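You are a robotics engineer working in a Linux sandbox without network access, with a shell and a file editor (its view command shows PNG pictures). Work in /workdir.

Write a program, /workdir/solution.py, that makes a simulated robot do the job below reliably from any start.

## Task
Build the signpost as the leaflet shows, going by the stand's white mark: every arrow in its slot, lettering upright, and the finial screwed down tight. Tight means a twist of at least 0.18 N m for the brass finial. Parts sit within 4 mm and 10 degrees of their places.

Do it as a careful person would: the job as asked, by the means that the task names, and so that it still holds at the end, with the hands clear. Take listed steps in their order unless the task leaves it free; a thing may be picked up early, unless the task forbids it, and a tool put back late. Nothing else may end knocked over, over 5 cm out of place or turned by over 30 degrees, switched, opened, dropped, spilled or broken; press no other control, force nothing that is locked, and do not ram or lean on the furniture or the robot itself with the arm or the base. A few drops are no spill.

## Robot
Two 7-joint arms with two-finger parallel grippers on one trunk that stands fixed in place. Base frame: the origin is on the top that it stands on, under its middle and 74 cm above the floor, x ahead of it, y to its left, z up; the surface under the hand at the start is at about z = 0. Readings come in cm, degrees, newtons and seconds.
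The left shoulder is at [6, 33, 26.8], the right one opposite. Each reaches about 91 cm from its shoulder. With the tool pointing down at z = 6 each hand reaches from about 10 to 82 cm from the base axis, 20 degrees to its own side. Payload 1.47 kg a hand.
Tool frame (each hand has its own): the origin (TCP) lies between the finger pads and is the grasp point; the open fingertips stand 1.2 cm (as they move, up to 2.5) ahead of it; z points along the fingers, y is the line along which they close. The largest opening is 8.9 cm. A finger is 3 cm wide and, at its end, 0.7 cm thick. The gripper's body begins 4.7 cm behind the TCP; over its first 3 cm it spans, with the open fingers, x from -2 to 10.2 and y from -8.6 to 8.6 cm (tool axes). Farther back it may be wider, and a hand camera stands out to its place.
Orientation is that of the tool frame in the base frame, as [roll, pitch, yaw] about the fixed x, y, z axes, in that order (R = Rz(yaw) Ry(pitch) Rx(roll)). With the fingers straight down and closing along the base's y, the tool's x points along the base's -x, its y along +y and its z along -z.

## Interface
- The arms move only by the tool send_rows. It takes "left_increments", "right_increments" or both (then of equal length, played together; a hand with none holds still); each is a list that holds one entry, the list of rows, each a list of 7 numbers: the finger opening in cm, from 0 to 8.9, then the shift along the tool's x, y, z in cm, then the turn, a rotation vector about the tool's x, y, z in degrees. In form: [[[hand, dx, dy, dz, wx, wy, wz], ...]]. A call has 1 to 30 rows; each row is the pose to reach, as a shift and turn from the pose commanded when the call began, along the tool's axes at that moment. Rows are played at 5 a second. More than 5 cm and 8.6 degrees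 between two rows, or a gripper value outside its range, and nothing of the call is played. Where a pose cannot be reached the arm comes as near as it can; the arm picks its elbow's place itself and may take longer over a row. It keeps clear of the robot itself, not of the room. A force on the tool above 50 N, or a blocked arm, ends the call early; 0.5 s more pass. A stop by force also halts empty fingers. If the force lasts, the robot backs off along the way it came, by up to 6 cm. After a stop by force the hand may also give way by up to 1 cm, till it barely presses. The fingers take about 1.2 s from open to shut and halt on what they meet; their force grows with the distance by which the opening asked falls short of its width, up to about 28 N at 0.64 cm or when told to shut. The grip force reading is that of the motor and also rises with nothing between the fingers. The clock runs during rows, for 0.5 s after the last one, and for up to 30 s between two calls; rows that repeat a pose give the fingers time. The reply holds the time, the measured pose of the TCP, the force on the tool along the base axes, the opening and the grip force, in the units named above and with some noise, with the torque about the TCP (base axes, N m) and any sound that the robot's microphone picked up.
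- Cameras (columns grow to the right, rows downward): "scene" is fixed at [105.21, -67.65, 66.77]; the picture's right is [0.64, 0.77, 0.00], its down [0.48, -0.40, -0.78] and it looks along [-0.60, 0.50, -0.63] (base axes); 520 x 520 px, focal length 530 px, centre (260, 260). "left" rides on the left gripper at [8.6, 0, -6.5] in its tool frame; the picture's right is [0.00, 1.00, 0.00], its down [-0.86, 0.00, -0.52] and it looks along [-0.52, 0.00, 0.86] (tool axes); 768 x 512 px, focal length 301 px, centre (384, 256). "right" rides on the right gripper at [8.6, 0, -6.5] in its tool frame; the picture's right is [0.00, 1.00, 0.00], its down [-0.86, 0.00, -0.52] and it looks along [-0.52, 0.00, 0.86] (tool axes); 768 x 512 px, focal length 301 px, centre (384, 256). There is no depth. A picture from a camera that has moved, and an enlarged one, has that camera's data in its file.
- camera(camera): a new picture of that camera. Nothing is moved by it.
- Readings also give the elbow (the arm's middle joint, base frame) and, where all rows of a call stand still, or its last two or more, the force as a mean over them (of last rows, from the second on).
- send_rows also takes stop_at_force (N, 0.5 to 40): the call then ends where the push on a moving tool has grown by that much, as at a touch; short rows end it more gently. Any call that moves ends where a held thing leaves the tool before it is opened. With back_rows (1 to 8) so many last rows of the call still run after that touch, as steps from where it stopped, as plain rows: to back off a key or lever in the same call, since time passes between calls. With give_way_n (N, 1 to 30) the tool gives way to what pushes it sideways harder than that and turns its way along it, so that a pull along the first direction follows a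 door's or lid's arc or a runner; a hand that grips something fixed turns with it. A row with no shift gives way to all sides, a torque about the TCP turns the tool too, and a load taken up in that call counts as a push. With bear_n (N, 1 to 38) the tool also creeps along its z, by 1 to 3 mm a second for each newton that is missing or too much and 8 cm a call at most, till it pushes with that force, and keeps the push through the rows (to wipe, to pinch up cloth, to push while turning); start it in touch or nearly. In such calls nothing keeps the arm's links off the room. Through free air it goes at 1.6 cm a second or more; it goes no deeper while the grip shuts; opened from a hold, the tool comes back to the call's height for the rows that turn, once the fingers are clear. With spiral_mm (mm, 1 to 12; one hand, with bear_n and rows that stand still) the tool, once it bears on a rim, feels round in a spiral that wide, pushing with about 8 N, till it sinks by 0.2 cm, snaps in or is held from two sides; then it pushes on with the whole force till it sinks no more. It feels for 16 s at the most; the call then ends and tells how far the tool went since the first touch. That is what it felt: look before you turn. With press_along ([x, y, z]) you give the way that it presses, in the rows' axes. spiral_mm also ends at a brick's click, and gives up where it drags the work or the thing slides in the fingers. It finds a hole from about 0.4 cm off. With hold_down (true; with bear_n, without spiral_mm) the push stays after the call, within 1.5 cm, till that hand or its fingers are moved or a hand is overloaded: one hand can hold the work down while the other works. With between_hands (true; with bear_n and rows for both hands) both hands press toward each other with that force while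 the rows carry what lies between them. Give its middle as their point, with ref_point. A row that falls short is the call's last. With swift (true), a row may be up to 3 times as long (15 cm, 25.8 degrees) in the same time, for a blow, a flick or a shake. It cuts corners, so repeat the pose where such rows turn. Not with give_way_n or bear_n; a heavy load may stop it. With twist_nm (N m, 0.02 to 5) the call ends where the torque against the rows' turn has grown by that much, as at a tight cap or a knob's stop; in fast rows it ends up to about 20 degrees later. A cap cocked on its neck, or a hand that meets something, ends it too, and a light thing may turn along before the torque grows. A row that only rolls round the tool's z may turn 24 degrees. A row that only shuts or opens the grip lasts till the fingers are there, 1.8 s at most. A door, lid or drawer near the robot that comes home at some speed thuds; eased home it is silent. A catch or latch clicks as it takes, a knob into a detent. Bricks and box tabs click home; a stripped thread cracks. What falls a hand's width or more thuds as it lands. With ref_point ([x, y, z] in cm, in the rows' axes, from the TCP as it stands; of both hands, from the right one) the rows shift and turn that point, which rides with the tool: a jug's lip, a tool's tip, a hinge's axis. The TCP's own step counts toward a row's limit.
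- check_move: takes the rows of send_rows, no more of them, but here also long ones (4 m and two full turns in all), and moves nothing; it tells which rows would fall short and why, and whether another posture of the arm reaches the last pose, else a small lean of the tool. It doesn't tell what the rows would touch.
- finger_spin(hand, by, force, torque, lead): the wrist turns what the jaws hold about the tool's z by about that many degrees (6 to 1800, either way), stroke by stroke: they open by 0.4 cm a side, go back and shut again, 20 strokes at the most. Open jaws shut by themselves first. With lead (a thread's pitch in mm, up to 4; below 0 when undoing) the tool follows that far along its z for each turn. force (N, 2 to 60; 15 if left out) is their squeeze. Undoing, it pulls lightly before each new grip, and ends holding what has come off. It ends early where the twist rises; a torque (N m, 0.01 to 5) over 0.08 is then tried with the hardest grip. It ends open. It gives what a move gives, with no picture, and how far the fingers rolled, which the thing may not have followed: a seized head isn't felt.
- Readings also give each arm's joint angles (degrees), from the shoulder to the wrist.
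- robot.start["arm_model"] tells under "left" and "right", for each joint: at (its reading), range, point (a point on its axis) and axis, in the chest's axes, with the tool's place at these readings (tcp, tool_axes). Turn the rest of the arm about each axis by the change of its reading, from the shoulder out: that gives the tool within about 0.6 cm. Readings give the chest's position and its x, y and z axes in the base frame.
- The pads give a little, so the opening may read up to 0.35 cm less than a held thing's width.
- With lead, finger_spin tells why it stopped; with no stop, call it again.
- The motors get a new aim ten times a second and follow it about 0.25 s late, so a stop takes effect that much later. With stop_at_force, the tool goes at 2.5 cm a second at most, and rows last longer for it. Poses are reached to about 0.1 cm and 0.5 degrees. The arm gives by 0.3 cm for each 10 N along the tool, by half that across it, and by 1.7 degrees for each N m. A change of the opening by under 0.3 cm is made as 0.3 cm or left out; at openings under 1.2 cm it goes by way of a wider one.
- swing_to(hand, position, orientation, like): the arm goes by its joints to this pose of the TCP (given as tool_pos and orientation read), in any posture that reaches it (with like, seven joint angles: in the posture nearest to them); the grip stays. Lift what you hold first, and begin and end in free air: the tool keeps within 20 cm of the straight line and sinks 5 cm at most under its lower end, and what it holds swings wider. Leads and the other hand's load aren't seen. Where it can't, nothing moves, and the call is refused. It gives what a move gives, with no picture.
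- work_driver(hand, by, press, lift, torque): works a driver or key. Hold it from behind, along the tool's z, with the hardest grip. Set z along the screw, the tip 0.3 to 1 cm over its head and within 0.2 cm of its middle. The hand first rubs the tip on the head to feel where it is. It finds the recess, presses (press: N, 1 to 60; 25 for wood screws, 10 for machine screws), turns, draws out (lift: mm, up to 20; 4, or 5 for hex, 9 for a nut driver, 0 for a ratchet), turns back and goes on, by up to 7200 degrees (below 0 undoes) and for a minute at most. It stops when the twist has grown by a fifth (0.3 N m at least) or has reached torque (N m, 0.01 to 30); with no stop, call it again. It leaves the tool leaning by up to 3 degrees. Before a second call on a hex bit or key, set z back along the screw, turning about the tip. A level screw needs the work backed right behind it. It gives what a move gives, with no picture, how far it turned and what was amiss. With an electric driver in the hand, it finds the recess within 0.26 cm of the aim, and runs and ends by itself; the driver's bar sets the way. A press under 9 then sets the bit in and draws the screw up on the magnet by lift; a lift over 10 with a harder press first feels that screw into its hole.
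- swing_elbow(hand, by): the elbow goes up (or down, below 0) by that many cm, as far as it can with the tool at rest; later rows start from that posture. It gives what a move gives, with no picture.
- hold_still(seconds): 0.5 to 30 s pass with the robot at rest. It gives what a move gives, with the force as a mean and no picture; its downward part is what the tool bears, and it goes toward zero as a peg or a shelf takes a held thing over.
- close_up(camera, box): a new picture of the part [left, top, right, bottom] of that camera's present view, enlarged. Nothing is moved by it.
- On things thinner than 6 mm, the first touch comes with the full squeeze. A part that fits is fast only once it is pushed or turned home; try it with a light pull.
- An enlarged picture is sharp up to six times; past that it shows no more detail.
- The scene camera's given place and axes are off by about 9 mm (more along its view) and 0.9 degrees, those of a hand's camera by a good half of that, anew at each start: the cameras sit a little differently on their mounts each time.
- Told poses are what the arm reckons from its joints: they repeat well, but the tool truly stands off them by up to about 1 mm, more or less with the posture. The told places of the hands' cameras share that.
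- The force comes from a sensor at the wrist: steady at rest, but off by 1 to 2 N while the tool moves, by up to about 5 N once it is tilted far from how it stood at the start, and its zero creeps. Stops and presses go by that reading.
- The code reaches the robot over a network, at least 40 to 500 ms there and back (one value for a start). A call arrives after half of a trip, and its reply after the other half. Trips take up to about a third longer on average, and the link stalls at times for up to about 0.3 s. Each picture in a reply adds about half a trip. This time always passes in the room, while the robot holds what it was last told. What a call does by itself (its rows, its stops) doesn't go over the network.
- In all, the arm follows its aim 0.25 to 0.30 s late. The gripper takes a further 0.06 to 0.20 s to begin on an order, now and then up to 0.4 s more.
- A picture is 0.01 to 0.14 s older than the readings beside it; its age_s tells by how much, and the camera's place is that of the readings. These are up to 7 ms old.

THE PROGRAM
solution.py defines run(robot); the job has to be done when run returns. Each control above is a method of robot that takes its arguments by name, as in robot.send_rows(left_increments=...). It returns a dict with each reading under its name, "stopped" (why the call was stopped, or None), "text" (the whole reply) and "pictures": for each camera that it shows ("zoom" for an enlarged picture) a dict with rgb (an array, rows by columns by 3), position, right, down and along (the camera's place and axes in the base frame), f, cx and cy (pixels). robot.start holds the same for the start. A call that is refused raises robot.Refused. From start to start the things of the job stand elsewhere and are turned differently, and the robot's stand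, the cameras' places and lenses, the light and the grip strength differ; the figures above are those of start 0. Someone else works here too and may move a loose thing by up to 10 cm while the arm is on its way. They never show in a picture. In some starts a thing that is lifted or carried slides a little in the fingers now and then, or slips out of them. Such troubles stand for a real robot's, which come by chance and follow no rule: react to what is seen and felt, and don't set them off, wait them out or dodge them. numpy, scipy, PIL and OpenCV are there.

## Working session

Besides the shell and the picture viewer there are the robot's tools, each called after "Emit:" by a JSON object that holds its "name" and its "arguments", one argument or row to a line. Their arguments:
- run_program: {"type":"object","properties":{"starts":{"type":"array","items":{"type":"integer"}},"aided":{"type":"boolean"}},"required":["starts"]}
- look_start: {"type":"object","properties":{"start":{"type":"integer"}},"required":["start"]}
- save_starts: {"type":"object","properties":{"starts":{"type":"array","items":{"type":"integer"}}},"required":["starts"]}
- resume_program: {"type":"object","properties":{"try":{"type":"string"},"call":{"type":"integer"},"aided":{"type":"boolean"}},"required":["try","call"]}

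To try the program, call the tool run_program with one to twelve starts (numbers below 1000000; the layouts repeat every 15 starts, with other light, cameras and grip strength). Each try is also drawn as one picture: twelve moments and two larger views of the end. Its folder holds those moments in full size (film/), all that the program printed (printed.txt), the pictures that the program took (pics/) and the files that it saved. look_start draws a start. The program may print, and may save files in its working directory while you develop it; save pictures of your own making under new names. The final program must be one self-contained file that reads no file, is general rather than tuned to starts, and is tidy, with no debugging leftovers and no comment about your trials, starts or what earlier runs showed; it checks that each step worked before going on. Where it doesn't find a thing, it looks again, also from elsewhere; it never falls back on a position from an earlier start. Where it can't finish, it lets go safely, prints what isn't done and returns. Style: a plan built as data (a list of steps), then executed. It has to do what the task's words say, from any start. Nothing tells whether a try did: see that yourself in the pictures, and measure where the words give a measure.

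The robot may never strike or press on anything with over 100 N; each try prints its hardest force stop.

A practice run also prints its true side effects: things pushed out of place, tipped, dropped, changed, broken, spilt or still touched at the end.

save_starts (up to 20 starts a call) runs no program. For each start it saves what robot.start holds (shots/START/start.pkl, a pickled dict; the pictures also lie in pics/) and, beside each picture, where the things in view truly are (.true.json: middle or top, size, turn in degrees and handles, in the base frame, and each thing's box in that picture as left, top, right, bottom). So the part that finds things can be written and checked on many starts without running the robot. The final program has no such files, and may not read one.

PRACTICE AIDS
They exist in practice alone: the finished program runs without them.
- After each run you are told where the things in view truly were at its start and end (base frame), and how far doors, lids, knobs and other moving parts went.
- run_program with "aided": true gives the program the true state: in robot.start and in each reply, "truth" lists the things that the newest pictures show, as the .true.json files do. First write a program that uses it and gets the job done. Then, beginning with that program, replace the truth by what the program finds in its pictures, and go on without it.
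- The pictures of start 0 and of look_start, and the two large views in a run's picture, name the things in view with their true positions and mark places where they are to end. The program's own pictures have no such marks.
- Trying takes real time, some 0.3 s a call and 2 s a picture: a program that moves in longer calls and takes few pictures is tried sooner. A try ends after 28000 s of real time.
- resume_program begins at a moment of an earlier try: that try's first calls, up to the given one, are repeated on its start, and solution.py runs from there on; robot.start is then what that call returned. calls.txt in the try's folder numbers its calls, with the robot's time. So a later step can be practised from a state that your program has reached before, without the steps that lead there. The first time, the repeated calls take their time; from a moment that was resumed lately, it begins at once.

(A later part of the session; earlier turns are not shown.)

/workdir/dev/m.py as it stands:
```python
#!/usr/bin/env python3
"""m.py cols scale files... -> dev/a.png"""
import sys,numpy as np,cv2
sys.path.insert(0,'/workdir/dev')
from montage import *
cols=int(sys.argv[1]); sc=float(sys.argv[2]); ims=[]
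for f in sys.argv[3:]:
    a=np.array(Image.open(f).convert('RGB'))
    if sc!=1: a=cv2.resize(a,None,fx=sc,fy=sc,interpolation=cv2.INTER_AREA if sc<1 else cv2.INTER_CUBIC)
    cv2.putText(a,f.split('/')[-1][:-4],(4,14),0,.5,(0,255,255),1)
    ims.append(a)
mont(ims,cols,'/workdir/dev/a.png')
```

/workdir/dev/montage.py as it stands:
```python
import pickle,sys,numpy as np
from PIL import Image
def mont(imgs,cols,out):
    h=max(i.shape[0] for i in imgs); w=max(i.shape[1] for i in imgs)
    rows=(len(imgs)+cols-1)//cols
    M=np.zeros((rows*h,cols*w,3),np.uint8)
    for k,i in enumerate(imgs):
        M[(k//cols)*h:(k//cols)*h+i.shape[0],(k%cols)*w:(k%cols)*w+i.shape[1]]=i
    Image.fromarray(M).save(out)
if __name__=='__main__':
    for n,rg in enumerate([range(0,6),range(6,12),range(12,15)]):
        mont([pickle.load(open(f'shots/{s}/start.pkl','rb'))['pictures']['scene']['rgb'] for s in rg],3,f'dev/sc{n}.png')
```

```bash
cd /workdir && cat dev/src/40_vision.py dev/src/30_shapes.py
```

```text
# ---------------------------------------------------------------- fitting shapes to pictures

FREE = (3.0, 3.0, 3.0, 40.0, 40.0, 40.0)    # how far a fit may stray: along x, y, z and about them


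class View:
    """A picture, the pose of its camera, and the boxes that are in its way: the fingers and their load."""

    def __init__(self, picture, camera):
        self.rgb, self.camera, self.blinds, self.load = picture["rgb"], camera, [], []
        self.wobble = 0.0012    # by what angle (radians) the camera may look off its told way
        self.swell = 0.008      # by what share a thing may look larger or smaller than its shape
        self.told = shift(*picture["position"])
        axes = np.transpose([picture["right"], picture["down"], picture["along"]])
        self.told[:3, :3] = Rotation.from_matrix(axes).as_matrix()
        self.f, self.centre = picture["f"], np.array([picture["cx"], picture["cy"]]) - 0.5
        self.size = np.array(self.rgb.shape[1::-1])
        self.images, self.edges = {}, (0, None)

    @property
    def pose(self):
        return self.told if self.camera.mount is None else self.told @ self.camera.mount

    def project(self, points):
        """The pixels and the depths of points."""
        pose = self.pose
        local = (points - pose[:3, 3]) @ pose[:3, :3]
        depth = np.maximum(local[..., 2], 0.1)
        return self.centre + self.f * local[..., :2] / depth[..., None], depth

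    def inside(self, pixels, margin=4):
        return ((pixels > margin) & (pixels < self.size - 1 - margin)).all(-1)

    def footprint(self):
        """The picture's corners on the table."""
        pixels = np.array([[0, 0], [1, 0], [1, 1], [0, 1]]) * self.size
        rays = np.c_[(pixels - self.centre) / self.f, np.ones(4)] @ self.pose[:3, :3].T
        rays /= norm(rays, axis=1, keepdims=True)
        return self.pose[:3, 3] + rays * self.pose[2, 3] / np.maximum(-rays[:, 2:], 0.6)

    def sees(self, points, others=()):
        shown = self.inside(self.project(points)[0])
        for boxes, slack in ((self.blinds + self.load, -0.03), (others, 0.12)):
            shown[shown] = ~hidden(points[shown], self.pose[:3, 3], boxes, slack)
        return shown

    def image(self, blur):
        """The picture, smoothed, on a scale on which dark and light edges count alike."""
        level = int(np.clip(np.round(np.log2(blur)), 0, 3))
        if level not in self.images:
            self.images[level] = cv2.GaussianBlur(np.sqrt(self.rgb.astype(np.float32) + 6), (0, 0), 0.8 * 2 ** level)
        return self.images[level], 2 ** level

    def outline(self, shape, pose, others=()):
        """A shape's edge points in sight, with their pixels, their normals there and the cm per pixel."""
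        if not self.inside(self.project(apply(pose, shape.hull))[0], -60).any():
            return np.zeros((0, 3)), np.zeros((0, 2)), np.zeros((0, 2)), np.zeros(0)
        points, tangents = shape.outline(apply(inv(pose), self.pose[:3, 3]))
        points, tangents = apply(pose, points), tangents @ pose[:3, :3].T
        pixels, depth = self.project(points)
        ways = (self.project(points + 0.01 * tangents)[0] - pixels) * 100 * depth[:, None] / self.f
        lengths = norm(ways, axis=1)
        keep = self.sees(points, others) & (lengths > 0.2)
        normals = ways[keep][:, ::-1] * [1, -1] / lengths[keep, None]
        return points[keep], pixels[keep], normals, depth[keep] / self.f


def sample(image, pixels):
    pixels = pixels.astype(np.float32)
    return cv2.remap(image, pixels[..., 0], pixels[..., 1], cv2.INTER_LINEAR, borderMode=cv2.BORDER_REPLICATE)


def find_edges(view, shape, pose, reach, others, nudge):
    """Looks across each edge of the shape for one in the picture; the nudge shifts (cm) and swells the shape in it.

    Returns for each point how its place across the edge changes with a step of the pose and of the nudge,
    how far off the picture's edge lies (cm), how clear that edge is (0 to 1), and the cm per pixel.
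    """
    points, pixels, normals, scale = view.outline(shape, pose, others)
    if len(points) < 8:
        return np.zeros((0, 9)), np.zeros(0), np.zeros(0), np.zeros(0)
    spokes = pixels - pixels.mean(0)
    pixels = pixels + nudge[:2] / scale[:, None] + nudge[2] * spokes
    stride = np.maximum(reach / scale / 8, 0.4)
    image, blur = view.image(np.median(stride))
    taps = np.arange(-10, 11)
    across = pixels[:, None] + (stride[:, None] * taps)[..., None] * normals[:, None]
    along = (normals[:, ::-1] * [1, -1] * np.clip(0.07 / scale, 1, 5)[:, None])[:, None]
    strip = sum(sample(image, across + k * along) for k in (-1, 0, 1)) / 3
    slope = norm(strip[:, 2:] - strip[:, :-2], axis=2) / (2 * stride[:, None]) * blur
    before, middle, after = slope[:, :-2], slope[:, 1:-1], slope[:, 2:]
    clear = middle ** 2 / (middle ** 2 + 0.2 ** 2) * ((middle >= before) & (middle > after))
    best = np.argmax(clear * middle ** 0.3 * np.exp(-(taps[2:-2] / 8) ** 2), axis=1)
    before, middle, after, clear = (values[np.arange(len(best)), best] for values in (before, middle, after, clear))
    offset = best - 8 + np.clip(0.5 * (after - before) / np.maximum(2 * middle - before - after, 1e-6), -0.5, 0.5)
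    inward = -((pixels - view.centre) * normals).sum(1) / view.f
    pull = np.c_[normals, inward] @ view.pose[:3, :3].T @ pose[:3, :3]
    turning = np.radians(np.cross(apply(inv(pose), points), pull))
    return np.c_[pull, turning, normals, (spokes * normals).sum(1) * scale], offset * stride * scale, clear, scale


@dataclass
class Fit:
    pose: np.ndarray
    score: float            # the share of the shape's edges that the pictures bear out
    count: int              # how many edge points were in sight
    doubt: np.ndarray       # the pose's covariance, in its own axes


def fit(shape, pose, views, others=(), slack=FREE, reaches=(0.3, 0.2, 0.12, 0.08)):
    """Moves a shape till its edges lie on those of the pictures; slack (deviations or a covariance) holds it back."""
    expected, doubt = pose, np.diag(np.square(slack)) if np.ndim(slack) == 1 else slack
    wobbles = [[view.wobble * norm(view.pose[:3, 3] - pose[:3, 3])] * 2 + [view.swell] for view in views]
    tie, nudges = inv(block_diag(doubt, np.diag(np.square(wobbles).ravel()))), np.zeros((len(views), 3))
    for reach in (*reaches, reaches[-1]):
        found = [find_edges(view, shape, pose, reach, others, nudge) for view, nudge in zip(views, nudges)]
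        slopes, offsets, clear, scale = (np.concatenate(column) for column in zip(*found))
        if len(offsets) < 8:
            return Fit(pose, 0.0, 0, doubt)
        slopes = np.c_[slopes[:, :6], block_diag(*(columns[0][:, 6:] for columns in found))]
        spread = np.hypot(0.015, 0.6 * scale)
        trust = clear / spread ** 2 * min(1.0, 40 * len(views) / len(offsets))
        astray, step = np.r_[to_step(inv(expected) @ pose), nudges.ravel()], np.zeros(len(tie))
        for width in np.array([1.0, 0.6, 0.4, 0.3]) * reach:
            misses = offsets - slopes @ step
            weights = trust / (1 + (misses / np.maximum(width, spread)) ** 2) ** 2
            weight = slopes.T * weights @ slopes + tie
            step = np.linalg.solve(weight, slopes.T * weights @ offsets - tie @ astray)
        pose, nudges = pose @ from_step(step[:6]), nudges + step[6:].reshape(-1, 3)
    score = np.mean(clear * np.exp(-0.5 * ((offsets - slopes @ step) / (1.4 * spread)) ** 2))
    return Fit(pose, float(score), len(offsets), inv(weight)[:6, :6])


def edge_maps(view, reach):
    """For eight directions, how strong (in %) an edge of that direction lies within reach pixels of each pixel."""
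    radius = int(np.clip(np.round(reach), 1, 12))
    if view.edges[0] != radius:
        image, blur = view.image(radius / 4)
        dx, dy = (cv2.Sobel(image, cv2.CV_32F, *order, scale=blur / 8) for order in ((1, 0), (0, 1)))
        xx, xy, yy = (np.einsum("ijk,ijk->ij", *pair) for pair in ((dx, dx), (dx, dy), (dy, dy)))
        strength, double = 100 * np.hypot(2 * xy, xx - yy) / (xx + yy + 0.25 ** 2), np.arctan2(2 * xy, xx - yy)
        window = cv2.getStructuringElement(cv2.MORPH_ELLIPSE, (radius | 1, radius | 1))
        maps = (np.uint8(strength * cv2.pow(np.maximum(np.cos(double - k * np.pi / 4), 0), 3)) for k in range(8))
        maps = np.int8([cv2.GaussianBlur(cv2.dilate(layer, window), (0, 0), radius / 2) for layer in maps])
        view.edges = radius, maps - np.int8(0.6 * maps.mean(0))
    return view.edges[1]


def sweep(shape, pose, views, offsets, reach, others=(), most=70):
    """How well the shape's edges meet those of the pictures when it is shifted by each of the offsets."""
    total, count = np.zeros(len(offsets)), np.zeros(len(offsets))
    for view in views:
        points, _, normals, _ = view.outline(shape, pose, others)
        if len(points) < 12:
            continue
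        maps = edge_maps(view, reach * view.f / view.project(pose[:3, 3])[1])
        pick = np.linspace(0, len(points) - 1, min(most, len(points))).astype(int)
        ways = np.round(np.arctan2(normals[pick, 1], normals[pick, 0]) * 8 / np.pi).astype(int) % 8
        spots = view.project(points[pick] + offsets[:, None])[0]
        shown = view.inside(spots, 0)
        spots = np.where(shown[..., None], spots + 0.5, 0).astype(int)
        total += (maps[ways, spots[..., 1], spots[..., 0]] * shown).sum(1)
        count += shown.sum(1)
    return total / (count + 15)


def grid(radius, spacing):
    """Level offsets that fill a circle."""
    line = np.arange(-int(radius / spacing), int(radius / spacing) + 1) * spacing
    offsets = np.stack(np.meshgrid(line, line, [0.0]), -1).reshape(-1, 3)
    return offsets[norm(offsets, axis=1) <= radius]


def align(shape, pose, views, radius, others=(), **options):
    """A fit from a pose that may be off by the radius."""
    offsets = grid(radius, max(0.1, radius / 12))
    best = offsets[np.argmax(sweep(shape, pose, views, offsets, max(0.12, radius / 12), others))]
    return fit(shape, shift(*best) @ pose, views, others, **options)
# ---------------------------------------------------------------- the shapes of the things

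FOOT_TOP, POST_TOP, STUD_TOP, POST_HALF = 3.4, 20.8, 23.1, 0.687
COLLAR_HEIGHT, BLOCK_HEIGHT, BOARD_TOP = 4.0, 3.4, 1.7
SLOT_FLOOR = -1.1           # from a block's middle
ARROW_OUT = 6.3             # from the post's axis to a seated arrow's middle
BALL_AT, BALL_RADIUS = 0.37, 1.32
ON_SIDE = 84                # how far the axis of a lying finial is tipped
PITCH = 0.1                 # of the stud's thread


def loop(points):
    return list(zip(points, points[1:] + points[:1]))


def prism(outline, low, high):
    """The edges of an upright prism."""
    rims = [loop([(x, y, z) for x, y in outline]) for z in (low, high)]
    return rims[0] + rims[1] + [((x, y, low), (x, y, high)) for x, y in outline]


def square(half):
    return [(half, half), (-half, half), (-half, -half), (half, -half)]


def disc(radius, low, high):
    """Boxes that together cover a disc."""
    slab = [box((-radius, radius), (-0.27 * radius, 0.27 * radius), (low, high))]
    return [moved(turn(z=angle), slab)[0] for angle in range(0, 180, 30)]


class Shape:
    """What a kind of thing looks like: straight edges, a turned profile, and the room that it takes."""

    def __init__(self, edges=(), solids=(), profile=None, rings=(), ball=None, bulk=None, spacing=0.3):
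        self.solids, self.rings, self.ball, self.spacing = list(solids), rings, ball, spacing
        self.profile = None if profile is None else np.array(profile, float)
        self.bulk = bulk or self.solids
        self.hull = corners(self.bulk)
        if profile is not None:
            self.hull = np.concatenate([self.circle(z * UP, UP, radius)[0] for radius, z in profile])
        points, tangents = [np.zeros((0, 3))], [np.zeros((0, 3))]
        for a, b in np.array(edges, float):
            count = int(np.clip(norm(b - a) / spacing, 1, 40) + 0.5)
            points.append(a + (np.arange(count)[:, None] + 1) / (count + 1) * (b - a))
            tangents.append(np.tile((b - a) / norm(b - a), (count, 1)))
        for radius, z in rings:
            ring = self.circle(np.array([0, 0, z]), UP, radius)
            points.append(ring[0])
            tangents.append(ring[1])
        self.points, self.tangents = np.concatenate(points), np.concatenate(tangents)

    def circle(self, centre, axis, radius):
        count = int(np.clip(6.3 * radius / self.spacing, 12, 60))
        angles = np.arange(count)[:, None] * 2 * np.pi / count
        u = np.cross(axis, [0.8, 0.6, 0.01])
        u /= norm(u)
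        spokes = np.cos(angles) * u + np.sin(angles) * np.cross(axis, u)
        return centre + radius * spokes, np.cross(axis, spokes)

    def contours(self, eye):
        """The outlines of round faces as the eye sees them."""
        for (radius, low), (upper_radius, high) in zip(self.rings, self.rings[1:]):
            if radius == upper_radius and norm(eye[:2]) > radius:
                heights = np.linspace(low, high, int((high - low) / self.spacing) + 3)[1:-1, None]
                for side in (-1, 1):
                    angle = np.arctan2(eye[1], eye[0]) + side * np.arccos(radius / norm(eye[:2]))
                    yield radius * np.array([np.cos(angle), np.sin(angle), 0]) + heights * UP, 0 * heights + UP
        if self.ball:
            centre, radius = self.ball[0] * UP, self.ball[1]
            way, sine = (eye - centre) / norm(eye - centre), radius / norm(eye - centre)
            yield self.circle(centre + way * radius * sine, way, radius * np.sqrt(1 - sine ** 2))

    def outline(self, eye):
        """Points and directions of the edges that the eye sees, all in the shape's frame."""
        pieces = [(self.points, self.tangents), *self.contours(eye)]
        points, tangents = (np.concatenate(column) for column in zip(*pieces))
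        covered = hidden(points, eye, self.solids, 0.015)
        if self.profile is not None:
            rays = (eye - points) / norm(eye - points, axis=1, keepdims=True)
            walk = points + np.geomspace(0.1, 6, 14)[:, None, None] * rays
            radius = np.interp(walk[..., 2], self.profile[:, 1], self.profile[:, 0], left=0, right=0)
            covered |= (norm(walk[..., :2], axis=2) < radius - 0.015).any(0)
        return points[~covered], tangents[~covered]


def arrow_shape(head=-4.255, shoulder=-3.785, point=3.42, neck=0.302):
    end, tip, side, top = -4.75, 4.75, 0.6, 1.3
    half = [(point, side), (shoulder, side), (shoulder, neck), (head, neck), (head, side), (end, side)]
    outline = half + [(x, -y) for x, y in half[::-1]]
    edges = prism(outline, -top, top)
    edges = [edge for edge in edges if not (edge[0][0] == edge[1][0] == point and edge[0][2] != edge[1][2])]
    edges += [((point, y, z), (tip, y, 0)) for y in (-side, side) for z in (-top, top)]
    edges += [((tip, -side, 0), (tip, side, 0))]
    solids = [box((end, head), (-side, side), (-top, top)), box((head, shoulder), (-neck, neck), (-top, top)),
              box((shoulder, point), (-side, side), (-top, top)),
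              (shift(point) @ turn(y=45), np.array([0.85, side, 0.85]))]
    return Shape(edges, solids)


def block_shape(hole=0.734, lip=2.085, back=1.515, neck=0.337, wide=0.635, floor=SLOT_FLOOR):
    half, top = 2.5, BLOCK_HEIGHT / 2
    slot = [(half, -neck), (lip, -neck), (lip, -wide), (back, -wide), (back, wide), (lip, wide), (lip, neck),
            (half, neck)]
    rim = [(half, -half)] + slot + [(half, half)]
    side = [((*a, top), (*b, top)) for a, b in zip(rim, rim[1:])]
    side += [((half, y, floor), (half, y, top)) for y in (-neck, neck)]
    side += [((half, -neck, floor), (half, neck, floor)), ((half, -half, -top), (half, half, -top)),
             ((half, half, -top), (half, half, top)), ((hole, -hole, top), (hole, hole, top)),
             ((hole, -hole, -top), (hole, hole, -top))]
    walls = [box((hole, back), (-half, half), (-top, top)), box((wide, half), (wide, half), (-top, top)),
             box((lip, half), (neck, half), (-top, top)), box((lip, half), (-half, -neck), (-top, top)),
             box((hole, half), (-half, half), (-top, floor))]
    walls[0] = box((hole, back), (-back, back), (-top, top))
    quarters = [turn(z=angle) for angle in (0, 90, 180, 270)]
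    return Shape([apply(quarter, edge) for quarter in quarters for edge in side],
                 [wall for quarter in quarters for wall in moved(quarter, walls)],
                 bulk=[box((-half, half), (-half, half), (-top, top))])


def collar_shape(half=1.49, hole=0.76):
    top = COLLAR_HEIGHT / 2
    edges = prism(square(half), -top, top) + prism(square(hole), -top, top)[:8]
    wall = [box((hole, half), (-half, half), (-top, top))]
    return Shape(edges, [moved(turn(z=angle), wall)[0] for angle in (0, 90, 180, 270)],
                 bulk=[box((-1.5, 1.5), (-1.5, 1.5), (-top, top))])


def roof_shape(radius=2.9, rim=0.2, hole=0.35):
    return Shape(profile=[(radius, -0.7), (radius, rim), (hole, 0.7)],
                 rings=[(hole, -0.7), (radius, -0.7), (radius, rim), (hole, 0.7)], bulk=disc(radius, -0.7, 0.5))


def finial_shape(radius=1.1, neck=-0.65, ball_at=BALL_AT, ball=BALL_RADIUS):
    heights = np.linspace(neck + 0.01, ball_at + ball, 24)
    profile = [(radius, -1.65), (radius, neck)]
    profile += [(np.sqrt(max(ball ** 2 - (z - ball_at) ** 2, 0)), z) for z in heights]
    return Shape(profile=profile, rings=[(0.3, -1.65), (radius, -1.65), (radius, neck)], ball=(ball_at, ball),
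                 bulk=disc(radius, -1.65, 1.5)[::2] + disc(ball, -0.3, 1.0)[1::2], spacing=0.2)


def stand_shape(plate=7.47, plate_top=1.03, wood=6.78, rim=2.79):
    mark = [(x, y, FOOT_TOP + 0.04) for x, y in ((5.87, 0), (2.585, 2.365), (2.585, -2.365))]
    post = box((-POST_HALF, POST_HALF), (-POST_HALF, POST_HALF), (FOOT_TOP, POST_TOP))
    profile = [(plate, 0), (plate, plate_top), (wood, plate_top + 0.001), (wood, rim), (6.0, FOOT_TOP),
               (0.3, FOOT_TOP + 0.001), (0.3, STUD_TOP - 0.14)]
    rings = [(plate, 0), (plate, plate_top), (wood, plate_top), (wood, rim), (0.3, POST_TOP), (0.3, STUD_TOP - 0.14)]
    stud = box((-0.3, 0.3), (-0.3, 0.3), (POST_TOP, STUD_TOP))
    return Shape(loop(mark) + prism(square(POST_HALF), FOOT_TOP, POST_TOP), [post], profile, rings,
                 bulk=[post, stud, *disc(plate, 0, plate_top), *disc(wood, plate_top, FOOT_TOP)])


def tip_shape(length=5.0):
    """The upper end of the stand's post, in the stand's frame."""
    low = POST_TOP - length
    edges = [edge for edge in prism(square(POST_HALF), low, POST_TOP) if max(edge[0][2], edge[1][2]) > low]
    return Shape(edges, [box((-POST_HALF, POST_HALF), (-POST_HALF, POST_HALF), (low, POST_TOP))],
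                 [(0.3, POST_TOP), (0.3, STUD_TOP - 0.14)], [(0.3, POST_TOP), (0.3, STUD_TOP - 0.14)], spacing=0.1)


def board_shape(length=13.49, width=10.98):
    rim = [(length, width), (-length, width), (-length, -width), (length, -width)]
    return Shape(prism(rim, 0, BOARD_TOP), [box((-length, length), (-width, width), (0, BOARD_TOP))], spacing=0.8)


def leaflet_shape(half=21.0, length=29.9, margin=20.1, low=0.75, high=26.15):
    """A sheet that leans back on a prop, its printed side toward its x."""
    sheet = shift(9.65, 0, 0.7) @ turn(y=-30)
    lines = loop([(0, half, 0), (0, half, length), (0, -half, length), (0, -half, 0)])
    lines += [((0, y, low), (0, y, high)) for y in np.linspace(-margin, margin, 5)]
    lines += [((0, -margin, z), (0, margin, z)) for z in np.linspace(low, high, 3)]
    solids = moved(sheet, [box((-1.5, -0.1), (-half, half), (-0.7, length))])
    return Shape([apply(sheet, line) for line in lines], solids,
                 bulk=solids + [box((-9.7, -3), (-half, half), (0, 21))], spacing=1.2)


# The robot's own middle: its mast, which leans back, the mast's bracket, and its foot.
TRUNK = [*moved(shift(-0.3, 0.4, 10) @ turn(y=-14.2), [box((-2, 2), (-2, 2), (0, 100))]),
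         box((-12, 6.9), (-2.8, 2.8), (0, 11.5)), *disc(5.2, 0, 6.3)]
SHAPES = {"arrow": arrow_shape(), "block": block_shape(), "collar": collar_shape(), "roof": roof_shape(),
          "finial": finial_shape(), "stand": stand_shape(), "tip": tip_shape(), "board": board_shape(),
          "leaflet": leaflet_shape()}
```

```bash
cd /workdir && cat dev/src/70_worker.py dev/src/80_handler.py dev/src/65_plan.py dev/src/90_run.py; cat dev/picmap.py; ls runs/034_start116 | head -30
```

```text
# ---------------------------------------------------------------- getting about and looking

PARKING = {"left": shift(0, 78, 42) @ downward(60), "right": shift(32, -53, 45) @ downward(0)}
# Where the camera stands to look the table over, and where it looks; and how both shift for a second look.
SURVEY = [((26, 20, 48), (23, 9, 0)), ((46, 1, 50), (41.5, -9.5, 0)), ((65, -22.5, 46), (62, -31, 0)),
          ((56.5, -45, 50), (61.5, -32, 0)), ((38, -26, 52), (43, -13, 0)), ((18, -3, 50), (21, 7, 0))]
SURVEY_SHIFTS = [(0, 0, 0), (7, -7, -3), (-2, 7, 6)]
LEAFLET_VIEW = np.array([(60, -31, 46), (40, -54, 13)])
# How the camera stands to the stand while its mount is measured: its way, its tilt, and how far aside it aims.
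STAND_VIEWS = [(100, 14, 0), (10, -12, 17), (10, 30, 0), (10, 14, -19), (-80, 14, 0), (-160, 22, 0)]


class Worker:
    """Moves the arms about above the table and keeps the scene up to date."""

    def __init__(self, robot):
        readings = dict(robot.start)
        self.right, self.left = self.arms = [Arm(robot, name, readings) for name in ("right", "left")]
        for arm, other in itertools.permutations(self.arms):
            arm.neighbour = other.bulk(next(other.postures(PARKING[other.name])))
        self.fixed = Camera(robot, "scene", readings)
        self.scene = Scene()
        self.mishaps = (Trouble, robot.Refused)

    def travel(self, arm, pose, joints):
        """Swings the arm between high poses, by neutral postures where the way is not free; tells if it got there."""
        tall, hand = self.scene.tall(arm.load), np.r_[skin(hand_boxes(round(arm.opening)), 2.5), arm.outline()]
        floor = 22 if self.scene.all("leaflet") else SAFE

        def clearance(posture):
            points = apply(arm.forward(posture)[0], hand)
            return min(points[:, 2].min() - floor, distances(points, tall).min() - 3, arm.leeway(posture, tall))

        def leeway(start, end):
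            count = int(np.abs(end - start).max() / 7) + 3
            return min(map(clearance, np.linspace(start, end, count)[1:-1])) - tightest

        tightest = min(0, clearance(arm.joints), max(clearance(joints), -2))
        roll = (arm.joints[6] + joints[6]) / 2
        neutral = [np.array([angle, -10, 0, 92, 0, 102, roll]) for angle in (20, 45, -5, 62, -30)]
        ways, refusals = [], 0
        for vias in itertools.chain([()], zip(neutral), itertools.permutations(neutral[1:], 2)):
            stops = [arm.joints, *vias, joints]
            ways.append((min(map(leeway, stops, stops[1:])), vias))
            if ways[-1][0] > -0.3:
                if arm.swing_by(vias, pose, joints):
                    return True
                refusals += 1
                if refusals == 2:
                    return False
        room, vias = max(ways, key=lambda way: way[0] - 0.3 * len(way[1]))
        return room + tightest > -3 and arm.swing_by(vias, pose, joints)

    def park(self, arm):
        pose = PARKING[arm.name]
        if apart(arm.aim, pose)[0] > 1 and not self.travel(arm, pose, next(arm.postures(pose))):
            raise Trouble(f"the {arm.name} arm finds no way to its parking place")

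    def ready(self, arm):
        """Gets the other arm out of the way, and this one's camera measured."""
        self.park(self.left if arm is self.right else self.right)
        if arm.mount is None and self.scene.stand:
            middle = self.scene.stand.at + 10 * UP
            views = [self.look(arm, middle + 38 * (turn(z=yaw) @ turn(y=tilt))[:3, 2], middle, 36, yaw, aside)
                     for yaw, tilt, aside in np.add(STAND_VIEWS, [heading(middle - arm.pivots[1]), 0, 0])]
            others = self.scene.blinds(shift(*middle), self.scene.stand)
            pose = calibrate(arm, views, self.scene.stand.pose, others)
            if pose is None:
                raise Astray("the views of the stand don't agree")
            self.scene.put_stand(pose)
            if self.fixed.mount is None:
                calibrate_fixed(self.fixed, pose, others + arm.bulk(arm.joints))

    def aim_camera(self, arm, eye, target, yaw):
        """Brings the camera to the eye, looking at the target, with the hand high; tells whether it could."""
        tall = self.scene.tall(arm.load)
        for twist in (0, 30, -30, 60, -60, 100, -100, 140, -140, 180):
            pose = facing(eye, target, yaw + twist)
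            hand = apply(pose, arm.outline())
            pose = shift(z=max(SAFE - hand[:, 2].min(), 0)) @ pose
            if distances(hand, TRUNK).min() > 6 and slant(pose) > 135 and arm.strain(pose) < np.inf:
                for joints in arm.postures(pose):
                    if arm.leeway(joints, tall) > 1:
                        return self.travel(arm, pose, joints)
        return False

    def look(self, arm, eye, target, width, yaw, aside=0.0):
        """A view of the target from the eye, or from as near to it as the arm gets; the camera may aim aside."""
        inward = unit((arm.pivots[1] - eye) * [1, 1, 0])
        if any(self.aim_camera(arm, eye + pull * inward, target + aside * level(yaw + 90), yaw)
               for pull in (0, 5, 10, 16, 23, -8)):
            return arm.picture(target, width)
        raise Trouble(f"the {arm.name} camera can't be brought to look at {target.round()}")

    def close_views(self, thing, earlier):
        """Two new slanting views of a part from different sides, the first one on its lettering if it has any."""
        arm, views, blinds = self.right, [], self.scene.blinds(thing.pose, thing)
        surface = apply(thing.pose, thing.shape.points)
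        eyes = [thing.at + 39 * UP + reach * level(way) for way in range(0, 360, 30) for reach in (14, 26, 40)]

        def merit(eye):
            way = unit(eye - thing.at)
            worth = -4 * hidden(surface, eye, blinds).mean() - norm((eye - arm.aim[:3, 3])[:2]) / 150
            worth -= sum(norm(eye - view.pose[:3, 3]) < 8 for view in earlier)
            if views:
                return worth + min(norm(way - unit(views[0].pose[:3, 3] - thing.at)), 0.7)
            return worth + 2 * min(abs(way @ thing.pose[:3, 1]), 0.65) * (thing.kind == "arrow") + 0.5 * way[2]

        for _ in range(2):
            if any(self.aim_camera(arm, eye, thing.at, heading(eye - thing.at))
                   for eye in sorted(eyes, key=merit, reverse=True)):
                views.append(arm.picture(thing.at, 30))
        return views

    def examine(self, views):
        """Looks closely at the parts that are in doubt, and forgets those that prove to be none."""
        scene, close = self.scene, []
        scene.name_arrows(views)
        for thing in sorted(scene.all(*PARTS), key=lambda thing: thing.at[1] - thing.at[0]):
            for attempt in range(3):
                if attempt and not thing.sure:
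                    close += self.close_views(thing, close)
                showing = [view for view in close if view.sees(apply(thing.pose, thing.shape.hull)).all()]
                if not thing.sure and len(showing) > 1:
                    scene.settle(thing, showing)
            if not thing.sure:
                scene.things.remove(thing)
                scene.mirages.append(thing)

    def find_stand(self, views):
        scene = self.scene
        found = scene.confirm(scene.stand, views) if scene.stand else None
        if found and found.score > 0.6:
            return scene.put_stand(found.pose)
        rough = next(EdgeSpace(views, 0.45).peaks("stand", LYING["stand"][0], False, 1), None)
        if rough is None:
            raise Astray("the stand is not to be seen")
        scene.things += [] if scene.stand else [Thing("stand", rough)]
        scene.put_stand(rough)
        if self.right.mount is not None:
            scene.put_stand(scene.confirm(scene.stand, views, 1.0).pose)

    def survey(self):
        """Looks the table over, and again from elsewhere, till every thing is found."""
        arm, scene = self.right, self.scene
        self.park(self.left)
        if not arm.load:
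            arm.set_grip(WIDE)
        for offset in np.array(SURVEY_SHIFTS):
            views = [self.look(arm, eye + offset, target + offset * [1, 1, 0], 78, 45) for eye, target in SURVEY]
            self.find_stand(views)
            facing_leaflet = self.look(arm, *LEAFLET_VIEW, 72, 45)
            self.ready(arm)
            for thing in scene.loose("leaflet", "board", *PARTS):
                if thing not in (self.left.load, arm.load):
                    found = scene.confirm(thing, [facing_leaflet, *views])
                    thing.pose = found.pose
                    if found.score < 0.55:
                        scene.things.remove(thing)
            if not scene.all("leaflet"):
                scene.things.append(Thing("leaflet", find_leaflet([facing_leaflet, *views], LEAFLET_VIEW[1]).pose))
            scene.mirages = []
            for _ in range(3):
                mirages = len(scene.mirages)
                scene.discover(views)
                self.examine(views)
                if len(scene.mirages) == mirages:
                    break
            if not any(map(scene.lacking, COUNTS)):
                return
# ---------------------------------------------------------------- taking parts up and setting them down

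GUARD = {"stop_at_force": 7}                        # among the things, every move ends at a touch
FEEL = {"stop_at_force": 3, "stride": 0.1}          # a slow move that is meant to touch
HOVER = 0.9                                         # how far above its place a part is lined up
# How far a part may move in the tool's frame as the fingers shut on it, and when it slides between them.
SHUTTING = (0.01, 0.08, 0.01, 0.4, 0.1, 0.4)
SLIDING = (0.4, 0.01, 0.4, 0.1, 6.0, 0.1)
PROOF = 15                                          # how many more edge points must fit to show that it has slid


def in_hand(hold, deviations):
    """The covariance of a held thing's pose in its own axes, from deviations in the tool's axes."""
    return carry(inv(hold)) * np.square(deviations) @ carry(inv(hold)).T


class Handler(Worker):
    """Grasps, carries and releases parts, and checks each of these."""

    def __init__(self, robot):
        super().__init__(robot)
        self.barred = []        # the arms and tool poses that have failed
        self.missed = []        # the spots at which a thing has been missed

    def planner(self, thing):
        return Planner(self.arms, self.scene, thing, self.barred)

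    def check_scene(self, view):
        """Makes sure that the things in a view are still where they were, or were found again when missed."""
        scene = self.scene
        for thing in scene.loose("stand", *PARTS):
            if thing is not view.camera.load:
                found = scene.confirm(thing, [view], 0.8 if thing is scene.stand else 0.3)
                if found.count > 50 and found.score < 0.55:
                    log("LOW", thing, thing.at, round(found.score, 2), found.count)
                if found.count > 50 and found.score < 0.4 and all(norm(thing.at - at) > 0.4 for at in self.missed):
                    self.missed.append(thing.at)
                    raise Astray(f"the {thing} is not where it was")
                if thing is scene.stand and found.count > 80 and found.score > 0.65:
                    log("stand", round(found.score, 2), found.count, to_step(inv(thing.pose) @ found.pose))
                    scene.put_stand(found.pose)

    def side_views(self, arm):
        """The fixed camera's view of the load, if that is by the stand and in sight."""
        thing, pose, lens = arm.load, arm.load_pose, self.fixed.lens
        lens.blinds = arm.bulk(arm.joints, round(arm.opening, 1))
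        if (self.fixed.mount is None or norm(pose[:3, 3] - self.scene.stand.at - 16 * UP) > 14
                or lens.sees(apply(pose, thing.shape.hull), self.scene.blinds(pose, thing)).mean() < 0.3):
            return []
        view = self.fixed.zoom(pose[:3, 3], 16)
        view.blinds, view.wobble = lens.blinds, 0.0006
        return [view]

    def check_hold(self, arm, view=None):
        """Measures how the load sits in the fingers."""
        thing, (hold, doubt) = arm.load, arm.taken
        if not arm.grips_load:
            raise Astray(f"the {thing} is no longer in the fingers")
        views = [view or arm.picture(arm.load_pose[:3, 3], 17), *self.side_views(arm)]
        views[0].load, views[0].swell = [], 0.03
        others = self.scene.blinds(arm.load_pose, thing)
        found = fit(thing.shape, arm.pose @ hold, views, others, doubt, (0.2, 0.12, 0.08, 0.06))
        slack, reaches, slid = doubt + in_hand(hold, SLIDING), (0.4, 0.25, 0.15, 0.1, 0.06), found
        for x, z, tilt in itertools.product((0, -0.6, 0.6), (0, 0.5, -0.5, 1.0), (0, -12, 12)):
            start = arm.pose @ shift(x, 0, z + 1) @ turn(y=tilt) @ shift(z=-1) @ hold
            other = fit(thing.shape, start, views, others, slack, reaches)
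            slid = other if other.score > slid.score + 0.02 else slid
            if slid.score > 0.68:
                break
        log("hold", thing, len(views), round(found.score, 2), found.count, to_step(inv(arm.pose) @ found.pose @ inv(hold)),
            "loose", round(slid.score, 2), to_step(inv(arm.pose) @ slid.pose @ inv(hold)))
        record(self, arm, views, others)
        if slid.score > 0.6 and (slid.score - found.score) * slid.count > PROOF:
            log("SLID")
            found = slid
            arm.taken = inv(arm.pose) @ found.pose, found.doubt + in_hand(hold, SHUTTING)
        if found.count > 2 * PROOF:
            arm.hold = inv(arm.pose) @ found.pose
        views[0].load, views[0].swell = moved(arm.load_pose, thing.shape.bulk), arm.lens.swell

    def approach(self, arm, route):
        """Brings the hand to the high end of a route."""
        self.barred.append((arm, route.tool))
        if not self.travel(arm, route.high, route.joints):
            raise Replan(f"the {arm.name} arm can't get over {route.tool[:3, 3].round()}")
        self.barred.pop()
        arm.route = route

    def vet(self, arm):
        """Makes sure that the arm, with its fingers as they are, can follow its route down."""
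        route = arm.route
        if not arm.can_go(route.above, route.near, route.tool):
            self.barred.append((arm, route.tool))
            raise Replan(f"the {arm.name} arm can't get to {route.tool[:3, 3].round()}")

    def rise(self, arm):
        """Draws the hand straight up, and on into the free air by the way that it came."""
        low = apply(arm.aim, arm.outline())[:, 2].min()
        if not self.scene.stand and low < SAFE + 9:
            arm.go(shift(z=SAFE + 10 - low) @ arm.aim, **GUARD)
        elif arm.route and low < SAFE - 1:
            arm.go(shift(z=max(arm.route.above[2, 3] - arm.aim[2, 3], 0)) @ arm.aim, arm.route.high, **GUARD)
        arm.route = None

    def reach_for(self, thing, leg):
        """Brings the hand near to a part, after a last close look; returns the part's fit and the tool's pose on it."""
        arm, route, thing.sure = leg.arm, leg.route, False
        arm.set_grip(WIDE)
        self.approach(arm, route)
        views = [arm.picture(thing.at, 60)]
        self.check_scene(views[0])
        arm.set_grip(leg.width + leg.spare)
        self.vet(arm)
        self.barred.append((arm, route.tool))
        arm.go(route.above, **GUARD)
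        views.append(arm.picture(thing.at, 16))
        found = self.scene.confirm(thing, views)
        log("sight", thing, round(found.score, 2), found.count, to_step(inv(thing.pose) @ found.pose))
        if found.score < 0.5:
            raise Astray(f"the {thing} is not where it was")
        correction, thing.pose = found.pose @ inv(thing.pose), found.pose
        arm.go(correction @ route.near, **GUARD)
        return found, correction @ route.tool

    def fetch(self, thing, leg):
        """Takes a part up."""
        arm = leg.arm
        found, tool = self.reach_for(thing, leg)
        near = arm.aim
        arm.go(tool, **GUARD)
        arm.set_grip(0)
        arm.hold, arm.span = inv(arm.pose) @ tool @ leg.hold, leg.width
        log("grip", arm.opening, leg.width, arm.reading("grasp_force"))
        if not arm.grips_load:
            arm.set_grip(leg.width + leg.spare)
            raise Astray(f"the fingers missed the {thing}")
        self.barred.pop()
        thing.sure = True
        arm.load, arm.taken = thing, (arm.hold, found.doubt + in_hand(arm.hold, SHUTTING))
        arm.go(near, leg.route.above, leg.route.high, stride=2)
        self.check_hold(arm)

    def push(self, thing, leg):
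        """Pushes a part along with a finger, and looks where it has come to lie."""
        arm, run = leg.arm, leg.stage[:3, 3] - thing.at
        arm.go(self.reach_for(thing, leg)[1], **GUARD)
        arm.move(shift(*run + 0.6 * unit(run)) @ arm.aim, stride=0.25, stop_at_force=5)
        thing.pose = shift(*run) @ thing.pose
        arm.go(shift(*-0.4 * unit(run)) @ arm.aim)
        self.rise(arm)
        self.survey()

    def is_caught(self, arm, way):
        """Tries the load with a light pull that way."""
        start = arm.aim
        caught = arm.move(shift(*0.5 * way) @ start, **FEEL)
        log("PULLED", bool(caught), to_step(inv(start) @ arm.pose))
        arm.go(start)
        return bool(caught)

    def let_go(self, arm):
        """Opens the fingers, draws the hand up, and returns the fit of the part as it has come to rest."""
        thing, thing.pose = arm.load, arm.load_pose
        arm.set_grip(arm.span + SPARE)
        arm.load = None
        arm.go(shift(z=arm.route.above[2, 3] - arm.aim[2, 3]) @ arm.aim, **GUARD)
        found = self.scene.confirm(thing, [arm.picture(thing.at, 16)], 0.3)
        log("left", thing, round(found.score, 2), found.count, to_step(inv(thing.pose) @ found.pose))
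        self.rise(arm)
        return found

    def set_down(self, arm, poses):
        """Sets the load down on the table or a board, in the best of the poses."""
        thing = arm.load
        route = self.planner(thing).way_down(arm, poses)
        if route is None:
            raise Trouble(f"there is no way to set the {thing} down")
        pose = route.tool @ arm.hold
        self.approach(arm, route)
        self.vet(arm)
        self.check_scene(arm.picture(pose[:3, 3], 60))
        arm.go(route.above, route.near, **GUARD)
        self.check_hold(arm)
        arm.go(shift(z=HOVER) @ pose @ inv(arm.hold), **GUARD)
        if not arm.move(shift(z=-2.5 * HOVER) @ arm.aim, **FEEL):
            raise Astray(f"the {thing} finds nothing to stand on")
        found = self.let_go(arm)
        if found.score < 0.5:
            raise Astray(f"the {thing} did not stay as it was set down")
        thing.pose = found.pose

    def put_aside(self, arm):
        """Sets the load down in a free place, or else where it was taken from."""
        planner = self.planner(arm.load)
        poses = [pose for pose, _ in planner.stagings()]
        self.set_down(arm, poses if planner.way_down(arm, poses) else [arm.load.pose])
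# ---------------------------------------------------------------- the plan

@dataclass
class Step:
    """A part and its place: the height of its middle and, for an arrow, its way from the mark (anticlockwise)."""
    kind: str
    height: float
    colour: str = ""
    way: float = 0.0

    def __str__(self):
        return f"{self.name} at {self.height:.1f} cm"

    @property
    def name(self):
        return f"{self.colour} {self.kind}".strip()

    @property
    def seat(self):
        """The part's pose in the stand's frame."""
        return turn(z=self.way) @ shift(ARROW_OUT * (self.kind == "arrow"), 0, self.height)

    @property
    def lead(self):
        """The point of the part that goes in first, in its own frame."""
        return np.array([-4.5 * (self.kind == "arrow"), 0, lowest(self.kind, turn())])

    @property
    def entry(self):
        """How far above its seat the part enters its slot or meets what goes through it."""
        if self.kind == "arrow":
            return BLOCK_HEIGHT / 2 - SLOT_FLOOR
        return (STUD_TOP if self.kind in ("roof", "finial") else POST_TOP) - self.height - self.lead[2]

    @property
    def block_height(self):
        """For an arrow, the height of its block's middle."""
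        return self.height + self.lead[2] - SLOT_FLOOR

    def gap(self, pose, seat):
        """How far the leading point of a part at that pose has still to go down to its seat."""
        return apply(pose, self.lead)[2] - apply(seat, self.lead)[2]


# The leaflet's tiers from the bottom up: each is a block with these arrows.
TIERS = [{"yellow": 0, "blue": -90, "red": 90}, {"orange": -90, "green": 180},
         {"white": 0, "purple": 90}, {"pink": -90, "black": 90}]


def make_plan():
    plan, top = [Step("collar", FOOT_TOP + COLLAR_HEIGHT / 2)], FOOT_TOP + COLLAR_HEIGHT
    for arrows in TIERS:
        middle, top = top + BLOCK_HEIGHT / 2, top + BLOCK_HEIGHT
        plan += [Step("block", middle)]
        plan += [Step("arrow", middle + SLOT_FLOOR + 1.3, colour, way) for colour, way in arrows.items()]
    return plan + [Step("roof", top + 0.7), Step("finial", top + 1.4 + 1.65)]
def run(robot):
    builder, plan = Builder(robot), make_plan()
    trouble = Astray("nothing has been seen yet")
    while plan and builder.achieve(plan[0], trouble):
        plan, trouble = plan[1:], None
    builder.finish()
    for step in plan:
        print(f"not done: {step}")
"""pics(run) -> {log call number: file}"""
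import glob
def pics(run):
    F=sorted(glob.glob(f'/workdir/runs/{run}/pics/*zoom.png'),key=lambda f:int(f.split('/')[-1].split('_')[0]))
    N=[int(l.split()[0]) for l in open(f'/workdir/runs/{run}/log.txt') if l.split()[1:2]==['pic']]
    return dict(zip(N,F))
if __name__=='__main__':
    import sys; P=pics(sys.argv[1]); print(' '.join(P[int(n)] for n in sys.argv[2:]))
calls.txt
film
film.png
holds.pkl
log.txt
pics
printed.txt
s1.pkl
s2.pkl
s3.pkl
solution.py
v136.pkl
v261.pkl
v290.pkl
v319.pkl
v348.pkl
v377.pkl
v406.pkl
v435.pkl
v61.pkl
```

```bash
cd /workdir && awk '/==== blue arrow/{f=1} f' runs/034_start116/log.txt | grep -E ' pic |socket|hold' | head -20 | cut -c1-150; tail -5 runs/034_start116/log.txt | cut -c1-200
```

```text
218 pic right None None
222 pic right None None
227 pic right None None
hold blue arrow 1 0.72 62 [-0.01 -0.07 -0.03  0.01 -0.03  0.04] loose 0.76 [-0.09 -0.07  0.07  0.01 -1.34  0.15]
231 pic right None None
hold blue arrow 1 0.73 62 [-0.02 -0.08 -0.03 -0.13 -0.08  0.  ] loose 0.81 [-0.01 -0.09 -0.01 -0.12 -1.1   0.05]
232 pic right None None
235 pic right None None
236 pic scene None None
hold blue arrow 2 0.82 114 [-0.01 -0.02  0.01  0.58 -0.02 -0.18] loose 0.82 [-0.01 -0.02  0.01  0.58 -0.02 -0.18]
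238 pic right None None
239 pic scene None None
hold blue arrow 2 0.89 116 [-0.01 -0.02  0.01  0.5   0.   -0.19] loose 0.89 [-0.01 -0.02  0.01  0.5   0.   -0.19]
socket 0.39 408 [-0.05  0.06  0.04 -0.02 -0.   -0.73]
243 pic right None None
245 pic right None None
247 pic right None None
249 pic right None None
251 pic right None None
254 pic right None None
444 send_rows right {'stop_at_force': 7, 'rows': 3, 'last': [2.1, 3.92, 0.07, -7.59, 0.0, -0.0, -0.0]} -> [62.55, -22.33, 14.37] [179.5, -27.4, 30.3] F [0.0, -0.6, 0.5] T [0.07, 0.0, 0.07] o 2.11 0.1 
445 pic right None None
left blue arrow 0.85 94 [-0.16  0.03 -0.01 -0.2   0.07  0.15]
446 send_rows right {'stop_at_force': 7, 'rows': 7, 'last': [2.1, 8.4, 0.05, -16.31, 0.1, 0.06, -0.06]} -> [62.43, -22.32, 32.76] [179.6, -27.4, 30.2] F [0.2, -0.6, 0.3] T [0.07, 0.01, 0.06] o 2.11 0.
447 swing_to right {'position': [32.0, -53.0, 45.0], 'orientation': [180.0, 0.0, 0.0], 'like': [-37.6, -23.8, -0.0, 103.2, -0.0, 100.7, -37.6]} -> [32.03, -53.02, 45.0] [179.9, -0.2, 0.1] F [0.3, -0.6
```

View /workdir/runs/034_start116/film.png

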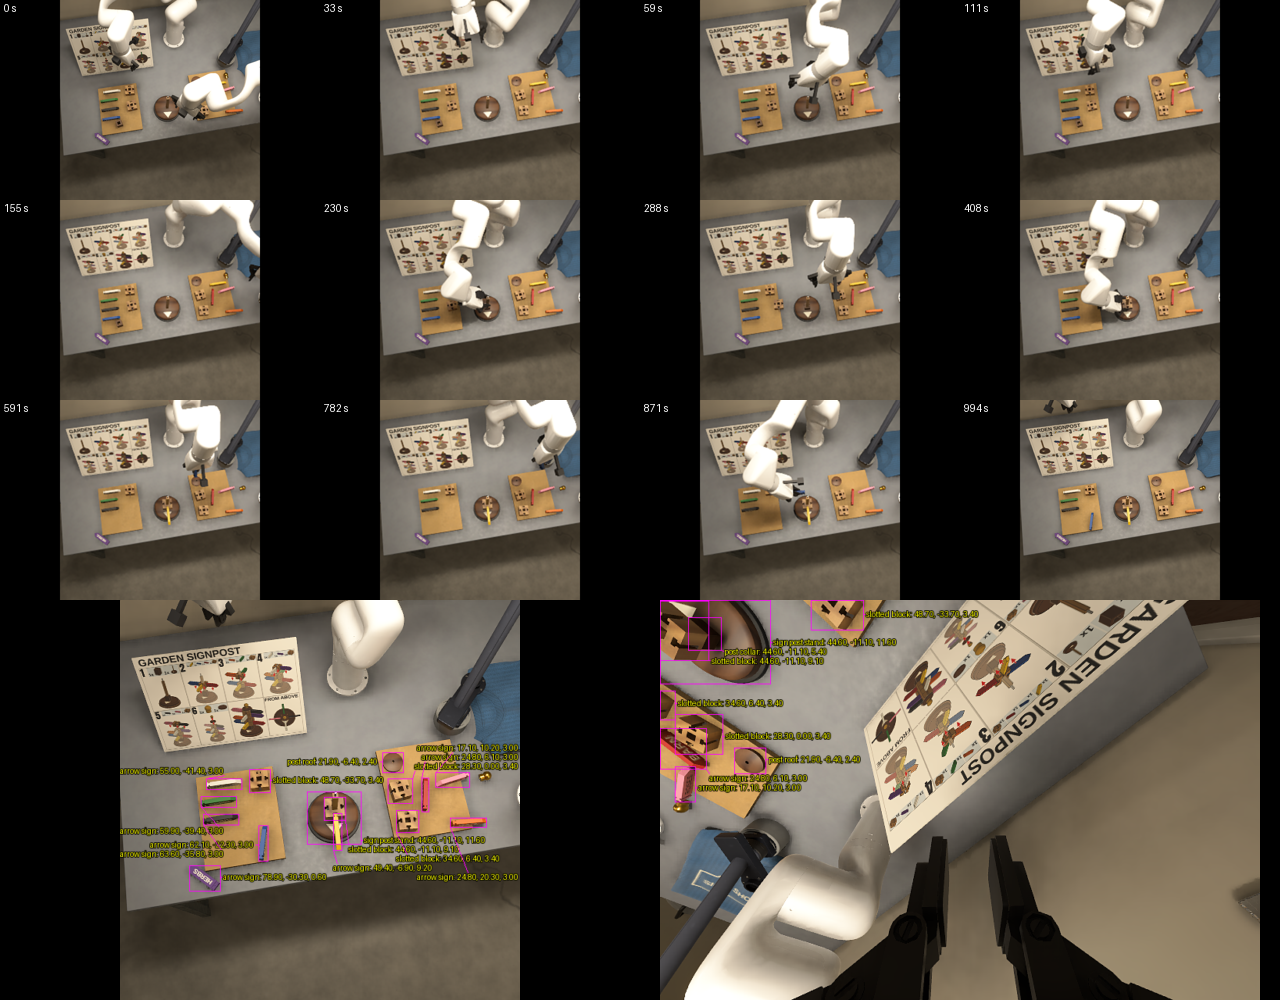

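```bash
cd /workdir && python3 dev/m.py 2 1 $(python3 dev/picmap.py 034_start116 235 238) && cat runs/034_start116/printed.txt | head -20; cat dev/spy.py | head -80
```

```text
block at 9.1 cm: the right arm was stopped: stopped in row 12 (right hand): the held thing left the tool; the commanded pose is now the measured one
blue arrow at 9.3 cm: the stand is not where it was
blue arrow at 9.3 cm: the stand is not where it was
blue arrow at 9.3 cm: the stand is not where it was
blue arrow at 9.3 cm: the stand is not where it was
blue arrow at 9.3 cm: the stand is not where it was
blue arrow at 9.3 cm: the stand is not where it was
blue arrow at 9.3 cm: the stand is not where it was
blue arrow at 9.3 cm: the blue arrow can't be put in its place as it is held
NOT DONE blue arrow at 9.3 cm
import pickle
np.set_printoptions(suppress=True,linewidth=200,precision=2)
LOG=open('log.txt','w')
def log(*a): print(*a,file=LOG,flush=True)
class Spy:
    def __init__(s,robot): s.r=robot; s.start=robot.start; s.Refused=robot.Refused; s.n=0; s.truth=[]
    def init(s,robot,start): s.__init__(robot); s.start=start; return s
    def __getattr__(s,name):
        def call(**k):
            s.n+=1; h=k.get('hand') or k.get('camera') or ('left' if 'left_increments' in k else 'right')
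            d={a:(np.round(b,1).tolist() if isinstance(b,(list,float)) else b) for a,b in k.items() if 'increments' not in a and a not in('hand','camera','box')}
            if name=='send_rows': R=k[h+'_increments'][0]; d['rows']=len(R); d['last']=np.round(R[-1],2).tolist()
            try: r=getattr(s.r,name)(**k)
            except s.Refused as e: log(s.n,name,h,d,'REFUSED',e); raise
            if 'truth' in r and r.get('pictures'): s.truth.append(r['truth'])
            if name=='check_move': log(s.n,'check',h,r['text'].replace('\n',' | ')[:600] if 'hand would fall short' in r['text'] else 'ok')
            elif name=='close_up': log(s.n,'pic',h,r.get(h+'_tool_pos'),r.get(h+'_orientation'))
            else: log(s.n,name,h,d,'->',r.get(h+'_tool_pos'),r.get(h+'_orientation'),'F',r.get(h+'_ft_force'),'T',r.get(h+'_wrist_torque'),'o',r.get(h+'_opening'),r.get(h+'_grasp_force'),r['stopped'] or '',*[l for l in r['text'].split('\n') if l and not l.split(':')[0] in r])
            return r
        return call
def record(w,arm,views,others):
    r=arm.robot; T=[t for tr in r.truth[-len(views):] for t in (tr['things'] if isinstance(tr,dict) else tr)]
    T=[t for t in T if norm(np.array(t['centre'])-arm.load_pose[:3,3])<2]
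    if T: log('   truth-load',np.array(T[0]['centre'])-arm.load_pose[:3,3],T[0]['tilt'])
    with open('holds.pkl','ab') as f: pickle.dump(dict(n=r.n,kind=arm.load.kind,pose=arm.pose,taken=arm.taken,others=others,truth=T[:1],views=[dict(pose=v.pose,f=v.f,centre=v.centre,blinds=v.blinds,wobble=v.wobble) for v in views]),f)
```

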